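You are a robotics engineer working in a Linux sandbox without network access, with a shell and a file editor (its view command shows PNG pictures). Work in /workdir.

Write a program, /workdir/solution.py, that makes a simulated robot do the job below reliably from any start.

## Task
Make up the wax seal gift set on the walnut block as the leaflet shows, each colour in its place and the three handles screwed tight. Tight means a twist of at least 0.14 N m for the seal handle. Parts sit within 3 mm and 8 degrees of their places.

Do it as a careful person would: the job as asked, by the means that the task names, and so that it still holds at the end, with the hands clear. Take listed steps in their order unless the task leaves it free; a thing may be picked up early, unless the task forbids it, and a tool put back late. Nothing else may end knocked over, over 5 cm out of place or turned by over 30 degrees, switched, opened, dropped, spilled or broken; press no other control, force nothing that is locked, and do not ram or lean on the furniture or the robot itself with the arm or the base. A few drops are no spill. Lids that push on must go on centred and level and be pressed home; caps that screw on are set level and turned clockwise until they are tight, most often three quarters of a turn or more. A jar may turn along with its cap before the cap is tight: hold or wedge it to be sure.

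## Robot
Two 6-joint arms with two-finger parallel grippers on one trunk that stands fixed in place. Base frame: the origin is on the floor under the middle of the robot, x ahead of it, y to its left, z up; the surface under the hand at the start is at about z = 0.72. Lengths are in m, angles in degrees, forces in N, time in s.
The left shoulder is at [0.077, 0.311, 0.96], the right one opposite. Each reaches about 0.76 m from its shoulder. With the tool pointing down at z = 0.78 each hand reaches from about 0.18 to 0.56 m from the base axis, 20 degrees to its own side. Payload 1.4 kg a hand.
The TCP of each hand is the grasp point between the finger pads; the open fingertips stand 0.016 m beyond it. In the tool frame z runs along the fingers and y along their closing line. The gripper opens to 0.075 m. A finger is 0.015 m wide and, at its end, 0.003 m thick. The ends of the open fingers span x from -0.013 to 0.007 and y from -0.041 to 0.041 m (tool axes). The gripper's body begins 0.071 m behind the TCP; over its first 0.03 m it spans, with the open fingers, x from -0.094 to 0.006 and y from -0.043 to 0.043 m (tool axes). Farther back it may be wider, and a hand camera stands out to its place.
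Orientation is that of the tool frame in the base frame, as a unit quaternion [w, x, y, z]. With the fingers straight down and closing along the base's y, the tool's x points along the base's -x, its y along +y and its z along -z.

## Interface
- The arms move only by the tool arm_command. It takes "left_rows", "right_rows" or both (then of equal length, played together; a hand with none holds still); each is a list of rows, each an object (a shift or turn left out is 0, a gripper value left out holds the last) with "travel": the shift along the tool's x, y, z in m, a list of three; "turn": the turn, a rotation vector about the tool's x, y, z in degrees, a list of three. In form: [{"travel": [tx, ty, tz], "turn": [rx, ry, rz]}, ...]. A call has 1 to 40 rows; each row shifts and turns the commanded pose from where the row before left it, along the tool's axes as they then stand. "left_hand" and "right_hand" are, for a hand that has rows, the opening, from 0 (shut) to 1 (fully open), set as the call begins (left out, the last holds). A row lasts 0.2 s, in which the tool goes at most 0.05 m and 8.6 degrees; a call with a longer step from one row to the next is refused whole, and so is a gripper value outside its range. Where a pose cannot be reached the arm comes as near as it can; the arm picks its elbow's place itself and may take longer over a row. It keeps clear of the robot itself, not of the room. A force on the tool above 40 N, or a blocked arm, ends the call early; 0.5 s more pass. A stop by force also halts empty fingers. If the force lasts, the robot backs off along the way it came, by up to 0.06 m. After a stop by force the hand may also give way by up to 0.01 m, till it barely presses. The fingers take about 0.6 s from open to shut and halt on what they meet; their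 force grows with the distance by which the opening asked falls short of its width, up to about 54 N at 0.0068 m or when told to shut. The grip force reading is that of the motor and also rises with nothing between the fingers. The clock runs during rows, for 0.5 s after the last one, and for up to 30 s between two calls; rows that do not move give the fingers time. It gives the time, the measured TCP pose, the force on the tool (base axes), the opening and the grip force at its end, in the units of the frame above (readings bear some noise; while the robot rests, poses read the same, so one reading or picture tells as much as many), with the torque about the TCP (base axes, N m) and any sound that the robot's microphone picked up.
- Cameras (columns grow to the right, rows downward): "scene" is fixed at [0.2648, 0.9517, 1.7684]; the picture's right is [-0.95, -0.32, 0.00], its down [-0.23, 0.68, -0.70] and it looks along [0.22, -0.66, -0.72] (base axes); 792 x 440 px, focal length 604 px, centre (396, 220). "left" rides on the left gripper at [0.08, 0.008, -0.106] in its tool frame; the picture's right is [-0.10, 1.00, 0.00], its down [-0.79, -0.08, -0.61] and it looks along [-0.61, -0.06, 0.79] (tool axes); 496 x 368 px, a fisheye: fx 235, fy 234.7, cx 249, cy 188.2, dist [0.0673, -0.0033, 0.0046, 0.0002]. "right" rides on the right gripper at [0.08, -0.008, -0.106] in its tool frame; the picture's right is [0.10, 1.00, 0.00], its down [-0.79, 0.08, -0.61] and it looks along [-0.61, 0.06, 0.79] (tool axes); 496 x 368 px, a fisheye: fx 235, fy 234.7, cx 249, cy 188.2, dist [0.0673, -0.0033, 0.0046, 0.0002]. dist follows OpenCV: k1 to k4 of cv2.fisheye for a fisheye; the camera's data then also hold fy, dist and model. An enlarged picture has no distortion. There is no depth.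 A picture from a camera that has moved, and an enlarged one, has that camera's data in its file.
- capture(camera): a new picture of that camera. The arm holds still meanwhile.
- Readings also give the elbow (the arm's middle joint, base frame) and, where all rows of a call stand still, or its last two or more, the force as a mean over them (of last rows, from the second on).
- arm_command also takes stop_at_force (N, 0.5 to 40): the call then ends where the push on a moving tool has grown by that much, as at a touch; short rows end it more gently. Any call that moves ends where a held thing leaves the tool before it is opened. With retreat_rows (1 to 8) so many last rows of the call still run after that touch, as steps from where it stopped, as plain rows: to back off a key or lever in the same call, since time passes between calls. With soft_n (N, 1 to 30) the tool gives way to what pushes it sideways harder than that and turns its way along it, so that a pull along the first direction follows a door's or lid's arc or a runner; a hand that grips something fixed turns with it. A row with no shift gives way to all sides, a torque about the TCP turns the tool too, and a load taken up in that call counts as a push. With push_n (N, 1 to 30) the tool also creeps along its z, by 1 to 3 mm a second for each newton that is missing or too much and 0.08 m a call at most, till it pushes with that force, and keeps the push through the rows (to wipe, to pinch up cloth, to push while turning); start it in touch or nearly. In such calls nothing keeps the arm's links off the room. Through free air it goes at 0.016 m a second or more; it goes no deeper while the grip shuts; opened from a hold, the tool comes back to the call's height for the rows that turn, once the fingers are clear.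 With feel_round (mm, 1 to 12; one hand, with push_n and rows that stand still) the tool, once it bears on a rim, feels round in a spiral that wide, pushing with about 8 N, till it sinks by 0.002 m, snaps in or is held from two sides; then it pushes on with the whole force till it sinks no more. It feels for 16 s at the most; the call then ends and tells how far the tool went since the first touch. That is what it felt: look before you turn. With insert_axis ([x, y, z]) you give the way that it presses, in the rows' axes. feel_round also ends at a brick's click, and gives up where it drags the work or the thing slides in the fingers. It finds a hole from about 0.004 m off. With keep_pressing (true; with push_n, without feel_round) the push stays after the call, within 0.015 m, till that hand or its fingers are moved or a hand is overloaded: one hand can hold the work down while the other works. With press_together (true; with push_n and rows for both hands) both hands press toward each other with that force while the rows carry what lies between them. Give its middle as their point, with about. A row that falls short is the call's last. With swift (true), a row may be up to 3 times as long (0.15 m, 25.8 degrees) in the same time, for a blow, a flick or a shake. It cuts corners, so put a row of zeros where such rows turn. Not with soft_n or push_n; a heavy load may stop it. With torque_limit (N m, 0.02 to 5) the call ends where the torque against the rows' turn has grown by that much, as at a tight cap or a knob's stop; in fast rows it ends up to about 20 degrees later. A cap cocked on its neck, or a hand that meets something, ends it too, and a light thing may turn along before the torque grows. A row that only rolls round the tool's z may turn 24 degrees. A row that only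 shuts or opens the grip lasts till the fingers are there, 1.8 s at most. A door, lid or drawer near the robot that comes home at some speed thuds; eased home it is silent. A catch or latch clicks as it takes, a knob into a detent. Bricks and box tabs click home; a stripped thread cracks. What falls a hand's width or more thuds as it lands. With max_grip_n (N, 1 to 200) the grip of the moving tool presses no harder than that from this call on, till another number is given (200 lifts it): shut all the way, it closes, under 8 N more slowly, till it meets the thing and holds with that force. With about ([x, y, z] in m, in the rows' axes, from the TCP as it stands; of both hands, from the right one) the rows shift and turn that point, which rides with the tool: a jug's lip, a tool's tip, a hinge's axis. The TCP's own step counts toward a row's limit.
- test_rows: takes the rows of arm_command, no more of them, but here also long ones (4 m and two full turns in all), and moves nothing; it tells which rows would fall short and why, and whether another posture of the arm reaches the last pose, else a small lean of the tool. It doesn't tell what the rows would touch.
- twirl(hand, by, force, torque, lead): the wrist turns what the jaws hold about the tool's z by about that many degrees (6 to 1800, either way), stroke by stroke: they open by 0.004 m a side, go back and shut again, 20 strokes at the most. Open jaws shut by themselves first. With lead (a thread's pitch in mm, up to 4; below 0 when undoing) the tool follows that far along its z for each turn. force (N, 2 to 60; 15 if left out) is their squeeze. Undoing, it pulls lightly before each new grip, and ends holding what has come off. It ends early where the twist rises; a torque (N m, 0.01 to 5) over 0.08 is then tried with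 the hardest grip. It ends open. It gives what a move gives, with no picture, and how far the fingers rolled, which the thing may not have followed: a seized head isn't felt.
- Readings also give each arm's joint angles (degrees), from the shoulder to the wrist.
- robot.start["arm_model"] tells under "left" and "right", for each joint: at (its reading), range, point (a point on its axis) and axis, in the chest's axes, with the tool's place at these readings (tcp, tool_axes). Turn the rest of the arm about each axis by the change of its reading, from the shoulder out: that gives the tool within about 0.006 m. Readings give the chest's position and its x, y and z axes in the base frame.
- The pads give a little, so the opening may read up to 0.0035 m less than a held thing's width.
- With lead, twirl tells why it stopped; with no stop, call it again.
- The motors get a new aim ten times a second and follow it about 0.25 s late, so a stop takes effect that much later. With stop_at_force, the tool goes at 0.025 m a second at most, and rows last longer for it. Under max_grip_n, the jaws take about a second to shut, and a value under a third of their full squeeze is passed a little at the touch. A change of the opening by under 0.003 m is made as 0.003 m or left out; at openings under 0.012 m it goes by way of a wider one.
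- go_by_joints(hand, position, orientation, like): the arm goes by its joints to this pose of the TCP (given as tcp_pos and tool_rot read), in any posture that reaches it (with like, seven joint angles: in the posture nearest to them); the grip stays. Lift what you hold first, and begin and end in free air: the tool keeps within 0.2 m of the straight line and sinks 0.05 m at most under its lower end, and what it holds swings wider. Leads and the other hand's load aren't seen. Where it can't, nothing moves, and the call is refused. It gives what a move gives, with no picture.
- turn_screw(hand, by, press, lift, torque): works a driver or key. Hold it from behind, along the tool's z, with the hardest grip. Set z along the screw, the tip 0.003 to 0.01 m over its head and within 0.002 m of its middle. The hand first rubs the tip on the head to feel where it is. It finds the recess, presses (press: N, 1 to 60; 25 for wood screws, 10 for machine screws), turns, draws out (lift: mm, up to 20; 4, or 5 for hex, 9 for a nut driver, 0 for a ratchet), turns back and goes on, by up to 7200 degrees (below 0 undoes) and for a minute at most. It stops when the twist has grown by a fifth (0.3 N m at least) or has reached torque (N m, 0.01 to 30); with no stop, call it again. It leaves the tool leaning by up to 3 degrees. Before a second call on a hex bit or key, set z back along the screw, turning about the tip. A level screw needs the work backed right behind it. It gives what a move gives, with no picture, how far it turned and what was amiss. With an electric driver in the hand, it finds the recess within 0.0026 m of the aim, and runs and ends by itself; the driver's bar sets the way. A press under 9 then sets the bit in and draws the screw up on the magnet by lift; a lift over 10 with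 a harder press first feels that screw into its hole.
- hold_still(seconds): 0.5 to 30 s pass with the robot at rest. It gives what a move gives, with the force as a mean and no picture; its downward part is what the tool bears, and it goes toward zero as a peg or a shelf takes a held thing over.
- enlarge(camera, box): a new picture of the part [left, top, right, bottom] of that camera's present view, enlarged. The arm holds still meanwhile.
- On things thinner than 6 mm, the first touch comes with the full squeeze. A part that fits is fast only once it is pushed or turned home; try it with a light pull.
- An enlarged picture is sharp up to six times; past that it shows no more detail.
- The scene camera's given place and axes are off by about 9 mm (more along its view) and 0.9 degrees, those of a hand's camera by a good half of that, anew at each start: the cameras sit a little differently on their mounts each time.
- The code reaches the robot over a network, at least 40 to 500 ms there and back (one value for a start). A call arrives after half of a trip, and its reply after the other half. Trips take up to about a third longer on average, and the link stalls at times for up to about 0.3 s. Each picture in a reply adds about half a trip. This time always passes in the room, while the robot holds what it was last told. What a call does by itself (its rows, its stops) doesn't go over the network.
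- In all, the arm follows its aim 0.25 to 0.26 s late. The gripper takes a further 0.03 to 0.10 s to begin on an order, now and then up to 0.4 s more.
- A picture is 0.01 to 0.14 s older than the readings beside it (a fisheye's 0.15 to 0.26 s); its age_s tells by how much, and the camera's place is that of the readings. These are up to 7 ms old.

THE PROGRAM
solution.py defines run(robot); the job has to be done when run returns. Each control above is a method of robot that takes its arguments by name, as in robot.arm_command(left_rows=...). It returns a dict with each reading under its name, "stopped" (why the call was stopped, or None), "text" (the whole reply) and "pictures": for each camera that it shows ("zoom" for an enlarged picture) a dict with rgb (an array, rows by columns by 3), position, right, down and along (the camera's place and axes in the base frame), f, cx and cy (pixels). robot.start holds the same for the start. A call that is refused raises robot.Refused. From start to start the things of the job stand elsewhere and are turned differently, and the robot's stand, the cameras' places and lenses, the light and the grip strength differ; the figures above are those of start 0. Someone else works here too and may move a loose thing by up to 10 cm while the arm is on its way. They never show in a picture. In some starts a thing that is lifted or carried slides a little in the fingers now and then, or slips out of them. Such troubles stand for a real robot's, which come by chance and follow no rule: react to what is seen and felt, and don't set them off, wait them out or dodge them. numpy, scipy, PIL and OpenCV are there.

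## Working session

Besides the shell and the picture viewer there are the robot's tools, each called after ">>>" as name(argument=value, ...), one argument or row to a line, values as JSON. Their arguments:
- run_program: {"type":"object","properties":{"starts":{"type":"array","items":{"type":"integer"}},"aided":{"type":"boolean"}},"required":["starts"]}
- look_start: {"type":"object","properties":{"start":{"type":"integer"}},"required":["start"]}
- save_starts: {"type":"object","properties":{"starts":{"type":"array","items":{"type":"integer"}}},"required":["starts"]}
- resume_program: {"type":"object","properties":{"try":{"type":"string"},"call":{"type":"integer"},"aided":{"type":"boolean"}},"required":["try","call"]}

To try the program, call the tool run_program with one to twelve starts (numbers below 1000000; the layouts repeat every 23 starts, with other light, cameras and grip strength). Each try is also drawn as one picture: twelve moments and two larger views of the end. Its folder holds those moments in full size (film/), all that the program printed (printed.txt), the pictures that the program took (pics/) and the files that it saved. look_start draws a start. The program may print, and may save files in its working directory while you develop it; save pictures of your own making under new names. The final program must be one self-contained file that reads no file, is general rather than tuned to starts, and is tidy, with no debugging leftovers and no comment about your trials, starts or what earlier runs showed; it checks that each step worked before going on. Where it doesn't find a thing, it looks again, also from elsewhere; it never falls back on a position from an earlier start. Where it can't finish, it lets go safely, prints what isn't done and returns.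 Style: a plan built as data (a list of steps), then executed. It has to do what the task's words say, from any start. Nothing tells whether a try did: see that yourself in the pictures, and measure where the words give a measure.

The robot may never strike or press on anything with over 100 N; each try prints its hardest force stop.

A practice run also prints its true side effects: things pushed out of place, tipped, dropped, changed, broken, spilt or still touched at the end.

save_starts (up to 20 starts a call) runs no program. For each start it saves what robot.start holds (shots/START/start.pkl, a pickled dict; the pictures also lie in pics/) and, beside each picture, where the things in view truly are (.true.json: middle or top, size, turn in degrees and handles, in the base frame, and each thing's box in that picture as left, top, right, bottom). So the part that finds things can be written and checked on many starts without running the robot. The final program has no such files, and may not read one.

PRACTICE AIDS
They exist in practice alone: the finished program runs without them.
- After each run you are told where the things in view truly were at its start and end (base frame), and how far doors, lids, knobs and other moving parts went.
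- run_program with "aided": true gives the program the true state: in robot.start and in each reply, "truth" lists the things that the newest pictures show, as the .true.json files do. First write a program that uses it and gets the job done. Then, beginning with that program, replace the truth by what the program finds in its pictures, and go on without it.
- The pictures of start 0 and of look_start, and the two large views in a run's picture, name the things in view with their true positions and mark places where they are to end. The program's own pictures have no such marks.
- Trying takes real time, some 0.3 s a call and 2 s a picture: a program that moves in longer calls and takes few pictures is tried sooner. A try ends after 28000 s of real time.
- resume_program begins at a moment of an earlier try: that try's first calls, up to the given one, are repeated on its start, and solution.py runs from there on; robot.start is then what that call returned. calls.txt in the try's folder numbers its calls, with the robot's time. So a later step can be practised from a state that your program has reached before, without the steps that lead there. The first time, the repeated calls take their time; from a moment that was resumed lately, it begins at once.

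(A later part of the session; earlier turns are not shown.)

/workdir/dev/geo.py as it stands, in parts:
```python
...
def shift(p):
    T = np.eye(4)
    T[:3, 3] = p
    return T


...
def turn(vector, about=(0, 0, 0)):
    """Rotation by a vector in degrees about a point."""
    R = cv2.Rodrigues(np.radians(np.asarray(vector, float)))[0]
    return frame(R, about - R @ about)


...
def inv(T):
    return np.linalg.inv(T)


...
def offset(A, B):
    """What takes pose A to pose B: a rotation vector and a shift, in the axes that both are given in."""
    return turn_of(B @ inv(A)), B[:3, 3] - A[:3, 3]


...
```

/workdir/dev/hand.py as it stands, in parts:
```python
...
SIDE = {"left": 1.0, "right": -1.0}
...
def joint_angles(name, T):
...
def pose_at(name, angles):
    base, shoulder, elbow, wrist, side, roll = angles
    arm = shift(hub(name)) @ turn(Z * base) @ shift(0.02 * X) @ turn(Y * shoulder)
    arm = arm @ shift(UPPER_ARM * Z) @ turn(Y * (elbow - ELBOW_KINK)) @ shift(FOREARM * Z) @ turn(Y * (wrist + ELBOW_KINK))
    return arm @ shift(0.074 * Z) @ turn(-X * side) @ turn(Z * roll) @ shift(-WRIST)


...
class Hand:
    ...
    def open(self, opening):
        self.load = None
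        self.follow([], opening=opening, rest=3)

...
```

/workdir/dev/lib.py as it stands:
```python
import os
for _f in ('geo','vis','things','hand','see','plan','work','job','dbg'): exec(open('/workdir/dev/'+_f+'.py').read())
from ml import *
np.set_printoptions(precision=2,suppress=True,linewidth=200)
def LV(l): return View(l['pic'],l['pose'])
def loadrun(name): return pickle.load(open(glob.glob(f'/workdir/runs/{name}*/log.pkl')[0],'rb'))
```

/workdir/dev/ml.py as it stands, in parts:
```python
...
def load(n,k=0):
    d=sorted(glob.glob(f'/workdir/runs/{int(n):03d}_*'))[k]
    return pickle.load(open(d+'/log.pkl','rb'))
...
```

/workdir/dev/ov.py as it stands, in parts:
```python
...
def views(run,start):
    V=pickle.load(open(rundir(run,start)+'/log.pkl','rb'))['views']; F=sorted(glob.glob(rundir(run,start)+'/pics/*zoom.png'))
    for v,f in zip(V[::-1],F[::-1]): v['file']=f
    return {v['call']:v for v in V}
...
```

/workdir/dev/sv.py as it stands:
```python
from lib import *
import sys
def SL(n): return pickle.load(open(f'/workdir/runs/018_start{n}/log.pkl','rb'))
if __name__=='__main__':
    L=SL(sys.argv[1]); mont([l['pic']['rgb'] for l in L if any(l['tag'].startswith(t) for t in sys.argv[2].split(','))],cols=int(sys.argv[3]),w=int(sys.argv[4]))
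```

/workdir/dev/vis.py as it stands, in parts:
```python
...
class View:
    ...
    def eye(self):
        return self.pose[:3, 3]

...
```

```bash
cd /workdir/dev; cat > c38.py <<'E'
from ov import *
from sv import SL
PB=pickle.load(open('poses018b.pkl','rb'))
sets=[]
for st in (0,1,5):
  V=views(20,st); B=shift([.515,.025 if st<5 else -.075,.748])
  for hand in SIDE:
    D=[];last=None
    for c,r in V.items():
        if r['hand']!=hand or r.get('loc',0)<.55: continue
        read=inv(r['base'])@r['reading']; true=B@r['pose']@inv(r['mount']); q=joint_angles(hand,read)
        if (last is not None and abs(q-last).max()<4) or read[0,3]<.37 and q[0]*SIDE[hand]<-35 or (st,c)==(1,291): continue
        last=q; D.append((read,true))
    if len(D)>5: sets.append((st,hand,D))
def jac(hand,T):
    q=joint_angles(hand,T); cols=[]
    for i in range(6):
        r,p=offset(T,pose_at(hand,q+np.eye(6)[i]*.01)); cols.append(np.r_[r,p*1000]*100)
    return np.array(cols).T
def design(hand,T,kind):
    R=T[:3,:3]; O=np.zeros((3,3)); A=turn(Z*joint_angles(hand,T)[0])[:3,:3]
    sh=np.r_[O,np.eye(3)]*10
    return {'world':np.c_[sh,np.r_[np.eye(3),O]*4],
      'arm':np.c_[sh,np.r_[A,O]*4,np.r_[O,A]*15],
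      'joints':np.c_[sh,jac(hand,T)*3],
      'joints+tool':np.c_[sh,jac(hand,T)*3,np.r_[O,R]*1.5,np.r_[R,O]*.6],
      'j+t+arm':np.c_[sh,jac(hand,T)*3,np.r_[O,R]*1.5,np.r_[R,O]*.6,np.r_[A,O]*2,np.r_[O,A]*5]}[kind]
W=np.array([1/.35]*3+[1/1.2]*3)
for st,hand,D in sets:
    print(st,hand,len(D))
    for kind in ('world','arm','joints','joints+tool','j+t+arm'):
        A=np.array([design(hand,r,kind) for r,t in D]); y=np.array([np.r_[offset(r,t)[0],offset(r,t)[1]*1000] for r,t in D]); res=[]
        for i in range(len(D)):
            m=np.arange(len(D))!=i; M=(A[m]*W[:,None]).reshape(-1,A.shape[2]); x=np.linalg.solve(M.T@M+np.eye(M.shape[1]),M.T@(y[m]*W).ravel()); res.append(y[i]-A[i]@x)
        print('   %-12s'%kind,np.sqrt((np.array(res)**2).mean(0)),'max',abs(np.array(res)).max(0), (x[:9]*np.r_[[10]*3,[3]*6]).round(1) if kind=='joints+tool' else '')
E
python3 c38.py
```

```text
0 left 23
   world        [1.23 0.55 0.48 2.38 5.78 2.24] max [ 3.46  1.82  0.96  6.06 11.88  4.08] 
   arm          [0.6  0.51 0.48 2.12 1.75 2.24] max [1.94 1.4  0.96 5.28 6.39 4.09] 
   joints       [0.58 0.44 0.34 2.05 1.67 2.49] max [1.96 1.2  1.02 4.93 5.39 6.81] 
   joints+tool  [0.55 0.39 0.31 2.23 1.78 2.36] max [1.85 1.   1.03 5.84 5.45 6.64] [14.3  4.8 -2.6  0.5 -0.2  0.4  3.9 -1.3 -2.1]
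   j+t+arm      [0.58 0.4  0.33 1.77 1.97 2.27] max [1.86 1.03 1.   4.31 5.66 6.65] 
1 left 24
   world        [0.29 0.27 0.1  1.   1.22 1.34] max [0.84 0.49 0.23 2.45 2.2  3.05] 
   arm          [0.56 0.35 0.1  0.83 1.07 1.34] max [1.32 0.87 0.23 2.07 2.92 3.05] 
   joints       [0.3  0.32 0.13 1.04 1.35 1.94] max [0.55 0.66 0.27 2.52 2.95 5.39] 
   joints+tool  [0.33 0.37 0.12 0.98 1.23 1.49] max [0.97 1.09 0.24 2.3  2.27 3.7 ] [-6.5 -3.   1.8  0.5  0.2 -0.3 -1.3 -0.5  2.1]
   j+t+arm      [0.33 0.28 0.13 1.03 0.99 1.25] max [0.58 0.62 0.25 2.02 1.99 2.87] 
1 right 9
   world        [0.37 0.84 0.4  0.65 1.69 1.78] max [0.59 1.21 0.91 1.42 3.66 3.63] 
   arm          [0.37 0.41 0.4  0.67 1.45 1.78] max [0.59 0.78 0.91 1.31 2.95 3.63] 
   joints       [0.36 0.32 0.46 0.68 1.52 1.84] max [0.52 0.62 1.16 1.16 3.02 3.49] 
   joints+tool  [0.41 0.3  0.46 0.73 1.56 1.73] max [0.6  0.64 1.17 1.44 2.93 3.34] [ 0.6  1.   0.7  0.4  0.1 -0.1  0.8 -1.1 -1.5]
   j+t+arm      [0.38 0.32 0.46 0.76 1.56 1.55] max [0.56 0.6  1.13 1.55 2.89 3.02] 
```

```bash
cd /workdir/runs; sed -n '/STEP 2/,$p' 020_start5/trace.txt | sed 's/; tea light 0\.[12].*//' | cut -c1-190 | grep -v "   loc q0.[5-9]" | head -32; echo; sed -n '/STEP 2/,/SETBACK/p' 020_start1/trace.txt | grep -E "fit|shut|take|SETB" | cut -c1-150 | head -9;  sed -n '/STEP 6/,$p' 020_start1/trace.txt | grep -E "fit|shut|take|SETB|STEP|!|sits" | cut -c1-150
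```

```text
 27   82 STEP 2 red stick in slot 1 cpu 42
 30   97    see red stick 0.81 [-60 390 -21] t3
 30   97  take left cost 1.2 w13 open27 lean30 roll3 skew0 room57
 32  100    loc q0.45 [-1.3 -1.1 -0.2] [3.2 0.2 1.9]
 32  100    see red stick 0.24 [-64 389 -15] t9; green sti 0.67 [ 81 376 -13] t14; purple st 0.52 [-23 289 -11] t91
 34  104    see red stick 0.60 [-57 390 -17] t5; green sti 0.20 [ 96 387 -13] t14; purple st 0.53 [-23 288 -11] t0
 34  104  take left cost 2.1 w13 open27 lean20 roll0 skew0 room57
 36  107    loc q0.49 [ 0.1 -0.  -0.3] [-1.1 -1.4  1.4]
 36  107    see red stick 0.33 [-65 389 -15] t8; green sti 0.58 [ 83 374 -12] t12; purple st 0.54 [-23 290 -11] t2
 36  107  take left cost -0.4 w13 open27 lean22 roll3 skew0 room59
 38  110    fit red stick q0.48 at [-61.5 388.  -26.2] t7.7 moved [-2.3  1.3 -0. ] [ 2.7 -0.7 -4. ] true-est [ 7.  1. -2.] t0
 41  114   shut w12.7 g18.5 F [-0.3, -0.5, 2.4]
 43  116    loc q0.45 [-0.6  0.2 -0.4] [-0.   0.  -0.5]
 43  116    fit red stick q0.31 at [-63.8 390.7  14.3] t8.2 moved [ 0.4 -1.2  1.8] [ 0.9 -0.  -0.6] true-est [ 8.  2. -1.] t1
 43  116    fit red stick q0.67 at [-57.8 392.4  15.1] t1.9 moved [3.2 5.  0.2] [7.7 1.3 0.3] true-est [ 1.  0. -2.] t1
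 43  116  put True [  0.  105.   -6.8] r[0. 0. 0.]
 45  120    fit red stick q0.75 at [ -0.9 105.8  25.5] t1.1 moved [0.9 0.2 0.2] [ 1.2 -0.1 -1.6] true-est [-2.  0.  2.] t1
 47  122    fit red stick q0.81 at [  0.5 107.5   7.6] t1.2 moved [1.1 0.1 0.1] [-0.4  0.2  0.3] true-est [-2.  1.  2.] t1
 49  124    fit red stick q0.75 at [ -0.6 106.9  -1.7] t1.2 moved [-0.1 -1.1 -0. ] [ 0.3 -0.1 -0.5] true-est [-2.  0.  2.] t1
 51  127    fit red stick q0.72 at [  2.6 101.9  -2.4] t1.3 moved [-0.9 -0.4 -0.1] [ 0.5 -0.2 -0.5] true-est [-3. -0.  2.] t2
 53  128    fit red stick q0.80 at [ -2.6 105.2   2.4] t1.7 moved [-1.1  1.1 -0.1] [-0.7  0.   1.2] true-est [-2.  1.  2.] t2
 55  130    fit red stick q0.81 at [ -0.4 106.7   2.9] t0.5 moved [0.2 0.2 0.1] [-0.1  0.1 -0. ] true-est [-2.  0.  2.] t1
 57  133    fit red stick q0.75 at [  0.5 104.8  -4.7] t1.3 moved [-0.1 -1.1  0.1] [-0.4  0.   0. ] true-est [-1.  0.  1.] t1
 59  135    fit red stick q0.74 at [  3.  103.5   6.7] t0.4 moved [-0.5  1.  -0.2] [ 0.7 -0.2 -0.4] true-est [-2.  0.  1.] t1
 61  136    fit red stick q0.76 at [ -2.1 106.7  -0.5] t0.7 moved [ 0.6 -1.2  0. ] [ 0.1 -0.1 -0.2] true-est [-2.  0.  2.] t1
 63  139    fit red stick q0.73 at [  1.5 104.1  -2.4] t0.9 moved [-0.1 -0.2  0.1] [ 0.1  0.1 -0.1] true-est [-2. -0.  2.] t1
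 65  141    fit red stick q0.73 at [ -1.6 103.1   3.6] t1.6 moved [-0.6  1.3 -0.2] [-0.3 -0.1  0.5] true-est [-2. -0.  1.] t2
 67  143    fit red stick q0.80 at [ -2.1 106.3   1.5] t0.8 moved [0.5 0.  0.1] [-0.5  0.2  0.6] true-est [-1. -0.  1.] t1
 69  146    fit red stick q0.73 at [  2.6 105.1  -3.3] t1.4 moved [-0.  -1.   0.1] [ 0.2 -0.1 -0.5] true-est [-1.  1.  1.] t2
 69  146 SETBACK the red stick does not go in
 69  146 RECOVER
 70  147  put False [-198.4   74.   -27.5] r[0. 0. 0.]

 30   93  take left cost 0.7 w13 open27 lean29 roll2 skew0 room65
 32   96  take left cost -0.8 w13 open27 lean20 roll1 skew0 room69
 34  100    fit red stick q0.81 at [-17.2 282.9 -19.4] t1.0 moved [ 0.2  4.3 -0.3] [ 6.  -1.5 -4. ] true-est [ 0.  2. -0.] t0
 37  105   shut w12.6 g17.1 F [-0.6, 0.0, 2.8]
 39  106    fit red stick q0.80 at [-17.9 283.1  22.2] t1.0 moved [ 0.6 -0.6  0.2] [0.8 0.1 1.3] true-est [-1.  1.  0.] t1
 41  110    fit red stick q0.79 at [  0.3 101.9  25.1] t0.8 moved [ 0.2 -0.6  0. ] [-0.  -0.  -1.2] true-est [-2.  0.  2.] t1
 43  112    fit red stick q0.80 at [  0.7 104.6   8.1] t1.2 moved [ 0.1 -0.9 -0.3] [-0.5 -0.2 -0.6] true-est [-2.  0.  2.] t1
 45  114    fit red stick q0.77 at [  1.7 105.6  -0. ] t0.7 moved [ 0.  -0.1  0.2] [-0.1  0.2  0.2] true-est [-3.  0.  4.] t1
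 47  117    fit red stick q0.77 at [ -0.7 105.5  -2.7] t2.0 moved [ 0.5  1.7 -0.2] [-1.3  0.2  2.1] true-est [-1. -0. -1.] t1
287  510 STEP 6 tea light in round pocket cpu 133
289  514  take left cost 0.9 w38 open54 lean32 roll-0 skew0 room73
291  516  take left cost -0.6 w38 open54 lean31 roll-2 skew0 room73
293  518    fit tea light q0.91 at [ 38.6 204.8 -26.1] t1.2 moved [-0.8  0.6 -0.3] [ 5.7 -1.9 -7.5] true-est [-7.  7.  7.] t0
296  524   shut w36.7 g12.7 F [-1.0, 0.4, 1.4]
298  525    fit tea light q0.68 at [ 41.2 202.9  15.4] t1.3 moved [-0.6 -0.3  1.3] [ 2.2 -0.3 -0.4] true-est [-11.   8.   8.] t0
300  531    fit tea light q0.78 at [-44.  -90.7  31.7] t1.2 moved [0.3 0.4 0.9] [-0.1  1.   0.6] true-est [-0.  2.  0.] t1
302  534    fit tea light q0.80 at [-35.1 -96.9   8.3] t0.2 moved [ 0.6 -0.6 -0.2] [-0.1 -0.3 -0. ] true-est [0. 2. 1.] t1
304  536    fit tea light q0.76 at [-36.1 -98.6   1.9] t1.5 moved [-1.6 -0.6 -2.4] [-0.  -0.4 -0.5] true-est [0. 2. 1.] t1
306  539    fit tea light q0.94 at [-35.7 -97.6  -6.1] t0.4 moved [ 0.4  0.  -0.2] [-0.1  1.7  0.9] true-est [-0.  1.  0.] t1
309  543    fit tea light q0.93 at [-35.8 -96.8  -6.7] t0.6 moved [-0.3 -0.6  0.2] [0.1 1.2 0.1] true-est [-0. -0. -0.] t0
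309  543  sits tea light True
309  543 STEP 7 square die in square pocket cpu 139
312  554  take right cost 0.0 w8 open17 lean31 roll1 skew0 room48
314  558  take right cost -1.5 w8 open17 lean30 roll1 skew0 room48
316  562    fit square die q0.78 at [ 115.7 -388.2  -27.5] t1.0 moved [-0.1 -0.1 -0.1] [-1.9  0.3  0.5] true-est [ 0. -0. -1.] t0
320  568   shut w6.5 g47.5 F [-4.8, 0.4, 2.2]
322  569    fit square die q0.83 at [ 113.4 -387.5   11.6] t1.1 moved [ 0.2 -0.   0. ] [ 0.8 -0.1 -0.5] true-est [-1.  0. -2.] t1
324  574    fit square die q0.80 at [ 38.9 -44.9  25.3] t2.1 moved [-0.2  0.3  0.2] [-0.3 -0.1  0.1] true-est [-0. -0.  0.] t2
326  576    fit square die q0.80 at [ 36.8 -41.7   7.8] t0.3 moved [ 0.1 -0.1  0.2] [-0.  -0.1  0. ] true-est [ 0. -0. -0.] t0
328  578    fit square die q0.79 at [ 36.  -41.8   2.7] t0.2 moved [-0.1  0.  -0.1] [-0.3 -0.2  0.3] true-est [ 0. -0. -0.] t0
330  581    fit square die q0.76 at [ 36.6 -40.2  -6.8] t0.4 moved [ 0.1 -0.4 -0. ] [-0.1 -0.2  0.1] true-est [0. 0. 0.] t0
333  585    fit square die q0.72 at [ 36.3 -40.5  -6.4] t0.8 moved [-0.4 -0.7 -0.3] [ 0.1 -0.4  0.4] true-est [ 1.  0. -1.] t0
333  585  sits square die True
333  585 STEP 8 hexagonal die in hexagonal pocket cpu 147
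335  589  take right cost 0.0 w8 open17 lean30 roll0 skew0 room55
337  593  take right cost -1.5 w8 open17 lean31 roll0 skew0 room56
339  596    fit hexagonal die q0.71 at [  95.3 -305.2  -19.1] t0.5 moved [0.4 0.2 0.3] [-0.8 -0.7 -0.3] true-est [-0.  1. -0.] t0
343  602   shut w6.5 g46.7 F [1.9, 0.3, 3.1]
345  604    fit hexagonal die q0.69 at [  93.  -304.5   19.9] t0.5 moved [0.1 0.5 0.2] [-0.7  0.4 -0.3] true-est [-1.  0. -0.] t1
347  607    fit hexagonal die q0.72 at [  37.9 -103.5   27.6] t2.0 moved [-0.1  0.2 -0.1] [-0.2 -0.1  0.1] true-est [-1. -1.  2.] t1
349  610    fit hexagonal die q0.70 at [  38.1 -100.9    9.1] t0.4 moved [-0.  -0.   0.1] [-0.1 -0.1  0.1] true-est [-1. -1.  1.] t1
351  612    fit hexagonal die q0.71 at [  35.8 -100.4    3.5] t0.1 moved [ 0.2 -0.2  0.1] [-0.   0.   0.1] true-est [-2. -1.  2.] t1
353  614    fit hexagonal die q0.70 at [ 37.4 -98.9  -7.6] t0.3 moved [-0.2  0.6 -0. ] [-0.4 -0.1  0.1] true-est [-1. -1.  1.] t1
356  618    fit hexagonal die q0.70 at [ 36.1 -99.2  -7.4] t1.3 moved [-0.4 -1.2 -1. ] [-0.1  0.9 -0.6] true-est [ 0. -1. -0.] t0
356  618  sits hexagonal die True
356  618 STEP 9 triangular die in triangular pocket cpu 153
358  621  take right cost 0.0 w8 open17 lean21 roll-0 skew0 room57
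360  626  take right cost -1.5 w8 open17 lean21 roll-0 skew0 room57
362  629    fit triangular die q0.78 at [ -26.3 -170.8  -19.3] t0.7 moved [-0.1 -0.1  0. ] [-0.9  0.2 -0.2] true-est [ 0. -5. -0.] t0
365  633   shut w6.5 g48.6 F [-0.1, -0.8, 2.7]
367  634    fit triangular die q0.80 at [ -26.5 -171.2   21.6] t0.3 moved [0.3 0.1 0.2] [ 0.6 -0.3 -0.2] true-est [-0. -5. -0.] t0
369  641    fit triangular die q0.68 at [-28.6 -43.1  26.9] t2.3 moved [-0.  -0.3  0. ] [-0. -0. -0.] true-est [ 5. -0.  1.] t2
371  643    fit triangular die q0.72 at [-31.8 -36.    5.7] t1.1 moved [0.  0.2 0.1] [-0.1 -0.2  0.3] true-est [ 4. -2.  3.] t0
373  645    fit triangular die q0.75 at [-31.8 -38.    2.2] t0.3 moved [-0.1 -0.  -0. ] [ 0.1  0.1 -0.1] true-est [ 4. -2.  2.] t1
375  648    fit triangular die q0.69 at [-33.6 -43.8  -4.5] t1.5 moved [0.8 0.7 0.6] [-0.2  0.1  0. ] true-est [5. 1. 4.] t2
378  652    fit triangular die q0.46 at [-32.3 -39.7  -6.5] t8.5 moved [ 4.8  7.  -2.5] [ 1.2 -0.7  0.2] true-est [ 4. -1.  3.] t15
378  652  sits triangular die False
378  652 SETBACK the triangular die has not stayed in its place
```

```bash
cd /workdir; ls; ls dev; wc -l dev/{geo,vis,things,hand,see,plan,work,job,tr,build}.py solution.py
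```

```text
dev
pics
runs
shots
solution.py
start0
am.py
build.py
c14.py
c15.py
c17.py
c19.py
c20.py
c21.py
c22.py
c23.py
c24.py
c25.py
c26.py
c27.py
c28.py
c29.py
c30.py
c31.py
c32.py
c33.py
c34.py
c35.py
c36.py
c37.py
c38.py
dbg.py
e10.py
e5.py
e7.py
e8.py
err018.pkl
geo.py
hand.py
job.py
lib.py
mk.sh
ml.py
mont.py
old
ov.py
plan.py
poses018.pkl
poses018b.pkl
rec.py
see.py
sv.py
things.py
tr.py
vis.py
work.py
xl.py
   187 dev/geo.py
   137 dev/vis.py
   186 dev/things.py
   215 dev/hand.py
   188 dev/see.py
   180 dev/plan.py
   412 dev/work.py
    35 dev/job.py
    97 dev/tr.py
    11 dev/build.py
  1641 solution.py
  3289 total
```

```bash
cd /workdir/dev; cat geo.py vis.py
```

```text
from collections import namedtuple
from dataclasses import dataclass
from functools import cache, cached_property
from itertools import product

import cv2
import numpy as np
from scipy.spatial import ConvexHull
from scipy.spatial.transform import Rotation

# ---------------------------------------------------------------- geometry

MM = 0.001
X, Y, Z = np.eye(3)


def unit(v):
    v = np.asarray(v, float)
    return v / np.maximum(np.linalg.norm(v, axis=-1, keepdims=True), 1e-12)


def length(v):
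    return np.linalg.norm(v, axis=-1)


def shift(p):
    T = np.eye(4)
    T[:3, 3] = p
    return T


def frame(R, p=(0, 0, 0)):
    T = shift(p)
    T[:3, :3] = R
    return T


def turn(vector, about=(0, 0, 0)):
    """Rotation by a vector in degrees about a point."""
    R = cv2.Rodrigues(np.radians(np.asarray(vector, float)))[0]
    return frame(R, about - R @ about)


def turn_of(T):
    return Rotation.from_matrix(T[:3, :3]).as_rotvec(degrees=True)


def inv(T):
    return np.linalg.inv(T)


def apply(T, points):
    return np.asarray(points) @ T[:3, :3].T + T[:3, 3]


def angle(a, b):
    return np.degrees(np.arccos(np.clip(unit(a) @ unit(b), -1, 1)))


def swing(a, b):
    """Rotation vector of the shortest turn from direction a to direction b."""
    return unit(np.cross(a, b) + 1e-9 * X) * angle(a, b)


def offset(A, B):
    """What takes pose A to pose B: a rotation vector and a shift, in the axes that both are given in."""
    return turn_of(B @ inv(A)), B[:3, 3] - A[:3, 3]


def nudged(T, rotation, travel):
    """Poses turned about their own origins and shifted."""
    moved = turn(rotation) @ T
    moved[..., :3, 3] = T[..., :3, 3] + travel
    return moved


def polygon(sides, inner, phase=0.0):
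    a = np.radians(phase + (np.arange(sides) + 0.5) * 360 / sides)
    return inner / np.cos(np.pi / sides) * np.stack([np.cos(a), np.sin(a)], 1)


def rectangle(x, y):
    return np.array([[x, y], [-x, y], [-x, -y], [x, -y]]) / 2


def ring(outline, z):
    return np.c_[outline, np.full(len(outline), z)]


def spread(A, B, gap):
    """Points about a gap apart on the segments A-B, and the segment of each."""
    count = np.maximum(1, np.round(length(B - A) / gap)).astype(int)
    index = np.repeat(np.arange(len(A)), count)
    part = (np.arange(count.sum()) - np.repeat(np.cumsum(count) - count, count) + 0.5) / count[index]
    return A[index] + (B - A)[index] * part[:, None], index


class Solid:
    """A convex body."""

    def __init__(self, corners):
        hull = ConvexHull(corners)
        self.corners = hull.points[hull.vertices]
        self.planes = hull.equations[np.unique(hull.equations.round(5) + 0.0, axis=0, return_index=True)[1]]
        face = np.repeat(np.arange(len(hull.simplices)), 3)
        k = np.tile(np.arange(3), len(hull.simplices))
        other = hull.neighbors[face, k]
        bend = (hull.equations[face, :3] * hull.equations[other, :3]).sum(1)
        keep = (face < other) & (bend < 0.9999)
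        self.ends = [hull.points[hull.simplices[face, (k + i) % 3]][keep] for i in (1, 2)]
        self.sides = hull.equations[face[keep]], hull.equations[other[keep]]
        self.sharp = bend[keep] < 0.6
        self.middle = self.corners.mean(0)
        self.radius = length(self.corners - self.middle).max()

    def distance(self, points):
        return (points @ self.planes[:, :3].T + self.planes[:, 3]).max(-1)

    def entry(self, eye, points):
        """How far from the eye to each point the line of sight enters the body (inf where it misses)."""
        start = self.planes @ np.r_[eye, 1]
        slope = (points - eye) @ self.planes[:, :3].T + 1e-12
        t = -start / slope
        enter, leave = np.where(slope < 0, t, 0).max(1), np.where(slope > 0, t, np.inf).min(1)
        return np.where(enter < leave, enter, np.inf)

    def edges(self, eye, gap):
        """Points on the edges that face the eye, their directions, and which of them lie on the outline."""
        first, second = (side @ np.r_[eye, 1] > 0 for side in self.sides)
        keep = (first != second) | (first & self.sharp)
        A, B = (end[keep] for end in self.ends)
        points, i = spread(A, B, gap * np.clip(length(B - A) / (30 * MM), 1, 3))
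        along = unit(B - A)[i]
        along *= np.sign((np.cross(points - eye, along) * (self.middle - points)).sum(1))[:, None]
        return points, along, (first != second)[keep][i]


def prism(outline, low, high):
    return Solid(np.r_[ring(outline, low), ring(outline, high)] * MM)


def lathe(*profile, sides=28):
    return Solid(np.concatenate([ring(polygon(sides, r), z) for z, r in profile]) * MM)


def box(low, high):
    return Solid(np.array(np.meshgrid(*zip(low, high))).reshape(3, -1).T * MM)


class Shape:
    """A rigid thing made of convex bodies."""

    def __init__(self, *solids):
        self.solids = solids
        self.corners = np.concatenate([s.corners for s in solids])
        self.middle = np.r_[self.corners[:, :2].mean(0), (self.corners[:, 2].min() + self.corners[:, 2].max()) / 2]
        self.radius = length(self.corners - self.middle).max()

    @cached_property
    def surface(self):
        """Points a few millimetres apart all over the thing."""
        points = [self.corners]
        for solid in self.solids:
            steps = [np.linspace(a, b, int((b - a) / (3.5 * MM)) + 2) for a, b in zip(solid.corners.min(0), solid.corners.max(0))]
            grid = np.array(list(product(*steps)))
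            depth = grid @ solid.planes[:, :3].T + solid.planes[:, 3]
            onto = grid - solid.planes[depth.argmax(1), :3] * depth.max(1, keepdims=True)
            points.append(onto[(abs(depth.max(1)) < 2 * MM) & (solid.distance(onto) < 0.2 * MM)])
        return np.concatenate(points)

    def distance(self, points):
        return np.min([s.distance(points) for s in self.solids], 0)

    def entry(self, eye, points):
        return np.min([s.entry(eye, points) for s in self.solids], 0)

    def edges(self, eye, gap):
        """Visible edge points; along an outline the thing lies to the right in the picture."""
        found = []
        for solid in self.solids:
            points, along, outline = solid.edges(eye, gap)
            beside = points - 0.2 * MM * unit(np.cross(points - eye, along))
            entry = np.min([np.full(len(points), np.inf)]
                           + [s.entry(eye, beside) for s in self.solids if s is not solid], 0)
            keep = (entry > 1.005) & (np.isinf(entry) | (entry > 1.02) | ~outline)
            found.append((points[keep], along[keep], (outline & np.isinf(entry))[keep]))
        return [np.concatenate(x) for x in zip(*found)]


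# ---------------------------------------------------------------- pictures

# Where each colour lies in the plane of red over green and green over blue.
PALETTE = {
    "plain": [(0, 0.05), (0.3, 0.4), (0.55, 0.55), (0.62, 0.65), (0.65, 0.3), (1.0, 0.35), (-0.1, 0.15)],
    "red": [(2.1, 0.05), (1.65, 0.05), (1.7, 0.35)],
    "green": [(-1.1, 0.5), (-0.85, 0.45), (-0.58, 0.3), (-0.45, 0.62), (-0.1, 0.65)],
    "blue": [(-0.6, -0.72), (-0.35, -0.45), (-0.05, -0.48)],
    "purple": [(0.9, -0.85), (0.65, -0.6), (0.95, -0.58)],
    "teal": [(-1.25, 0), (-0.8, 0)],
    "pink": [(1.05, -0.17), (0.8, -0.1)],
    "gold": [(0.5, 1.55), (0.5, 1.1), (0.2, 0.95), (0.8, 1.3), (1.05, 1.9)],
}


def nearness(colour):
    """A table over the colour plane: 1 where this colour is the nearest by far, 0 where another is."""
    grid = np.dstack(np.meshgrid(*[np.arange(-2.5, 2.5, 0.05)] * 2))
    away = {name: length(grid[:, :, None] - np.array(spots)).min(2) for name, spots in PALETTE.items()}
    own = away.pop(colour)
    return np.clip(0.5 + 2 * (np.min(list(away.values()), 0) - own), 0, 1).astype(np.float32)


NEARNESS = {colour: nearness(colour) for colour in PALETTE}


def sample(image, pixels):
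    grid = pixels.astype(np.float32).reshape(len(pixels), -1, 2)
    values = cv2.remap(image, grid, None, cv2.INTER_LINEAR, borderMode=cv2.BORDER_REPLICATE)
    return values.reshape(pixels.shape[:-1] + image.shape[2:])


class View:
    """An enlarged picture. tone holds log brightness, red over green and green over blue."""

    def __init__(self, picture, pose):
        self.rgb, self.pose = picture["rgb"], pose
        self.f, self.centre = picture["f"], np.array([picture["cx"], picture["cy"]]) - 0.5
        r, g, b = np.moveaxis(np.log(cv2.GaussianBlur(self.rgb.astype(np.float32), (0, 0), 0.8) + 15), 2, 0)
        self.tone = np.dstack([0.3 * r + 0.5 * g + 0.2 * b, 2 * (r - g), 1.5 * (g - b)])

    @property
    def eye(self):
        return self.pose[:3, 3]

    def likeness(self, colour):
        bright = self.tone[..., 0]
        if colour == "pale":
            return np.clip(2 * (bright - np.percentile(bright, 25) - 0.15), 0, 1)
        if colour == "white":
            tint = length(self.tone[..., 1:] - np.float32([0.1, 0.15]))
            return np.clip(5 * (bright - np.median(bright) - 0.15), 0, 1) * np.clip(2.7 - 9 * tint, 0, 1)
        like = sample(NEARNESS[colour], (self.tone[..., 1:] + 2.5) / 0.05)
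        glare = (self.rgb[..., 1] > 225) * (self.tone[..., 1] < 0.15) * np.clip(0.5 + 2 * self.tone[..., 2], 0, 1)
        return np.maximum(like, glare) if colour == "gold" else like

    def pixels(self, points):
        local = (points - self.eye) @ self.pose[:3, :3]
        return local[..., :2] / np.maximum(local[..., 2:], 1e-3) * self.f + self.centre

    def rays(self, pixels):
        flat = (np.asarray(pixels, float) - self.centre) / self.f
        return unit(np.concatenate([flat, np.ones_like(flat[..., :1])], -1) @ self.pose[:3, :3].T)

    def on_level(self, pixels, z):
        rays = self.rays(pixels)
        return self.eye + rays * (z - self.eye[2]) / np.minimum(rays[..., 2:], -1e-3)

    def shows(self, pixels, border=3):
        return ((pixels > border) & (pixels < np.array(self.rgb.shape[1::-1]) - 1 - border)).all(-1)

    def hidden(self, points, things):
        hidden = np.zeros(len(points), bool)
        for shape, T in things:
            back = inv(T)
            hidden |= shape.entry(apply(back, self.eye), apply(back, points)) < 0.99
        return hidden


def edge_marks(view, shape, T, likeness, blockers, span):
    """Looks across every visible edge of a shape for steps in the picture."""
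    gap = max(0.6 * MM, 5 * length(T[:3, 3] - view.eye) / view.f)
    points, along, outline = shape.edges(apply(inv(T), view.eye), gap)
    points, along = apply(T, points), along @ T[:3, :3].T
    pixels = view.pixels(points)
    keep = view.shows(pixels)
    keep[keep] = ~view.hidden(points[keep], blockers)
    if keep.sum() < 12:
        return None
    points, along, outline, pixels = points[keep], along[keep], outline[keep], pixels[keep]
    tangent = unit(view.pixels(points + 1e-4 * along) - pixels)
    normal = tangent[:, ::-1] * [-1, 1]
    steps = np.arange(-np.ceil(span) - 4, np.ceil(span) + 5)
    line = pixels[:, None] + steps[:, None] * normal[:, None]
    tone = np.mean([sample(view.tone, line + k * tangent[:, None]) for k in (-2, 0, 2)], 0)
    change = length(tone[:, 2:] - tone[:, :-2])
    before, peak, after = change[:, 2:-4], change[:, 3:-3], change[:, 4:-2]
    place = steps[4:-4] + 0.5 * np.clip((before - after) / np.minimum(before - 2 * peak + after, -1e-6), -1, 1)
    weight = (peak >= before) * (peak > after) * peak ** 2 / (peak ** 2 + 0.07 ** 2) * (peak > 0.025)
    if likeness is not None:
        like = sample(likeness, line)
        inside, outside = like[:, 7:-1], like[:, 1:-7]
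        weight = weight * np.where(outline[:, None], np.clip(0.2 + 0.3 * inside + inside - outside, 0.03, 1), 0.7)
    return points, normal, place, weight


def fit(view, shape, T, turns, shifts, blockers, likeness=None, span=12.0, expected=None, pivot=None):
    """Moves a shape till its edges lie on the picture's, and tells what share of them do.

    turns (degrees, about the pivot) and shifts (mm) tell how far it is likely to be from the expected pose:
    one number, one for each axis, or three directions as columns."""
    pivot = shift(shape.middle if pivot is None else pivot)
    expected = (T if expected is None else expected) @ pivot
    turns, shifts = (np.array(v) if np.ndim(v) == 2 else np.eye(3) * v for v in (turns, shifts))
    widths = [span * 0.6 ** i for i in range(12) if span * 0.6 ** i > 1.2] + [1.0, 0.8]
    for width in widths:
        marks = edge_marks(view, shape, T, likeness, blockers, 2.5 * width)
        if marks is None:
            return T, 0.0
        points, normal, place, weight = marks
        local = (points - view.eye) @ view.pose[:3, :3]
        pull = np.c_[normal, -(normal * local[:, :2]).sum(1) / local[:, 2]] * view.f / local[:, 2:]
        pull = pull @ view.pose[:3, :3].T
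        J = np.c_[np.cross(points - (T @ pivot)[:3, 3], pull) @ np.radians(turns), pull @ shifts * MM]
        rotation, travel = offset(T @ pivot, expected)
        home = np.r_[inv(turns) @ rotation, inv(shifts) @ travel / MM]
        step = np.zeros(6)
        for _ in range(4):
            near = weight * np.exp(-0.5 * ((place - (J @ step)[:, None]) / width) ** 2)
            total = near.sum(1) + 1e-9
            trust = total / (total + 0.15) / (2.0 * width) ** 2
            target = (near * place).sum(1) / total
            step = np.linalg.solve(J.T @ (J * trust[:, None]) + np.eye(6), J.T @ (trust * target) + home)
        T = nudged(T @ pivot, turns @ step[:3], shifts @ step[3:] * MM) @ inv(pivot)
    return T, float((weight * np.exp(-0.5 * ((place - (J @ step)[:, None]) / 1.2) ** 2)).max(1).mean())
```

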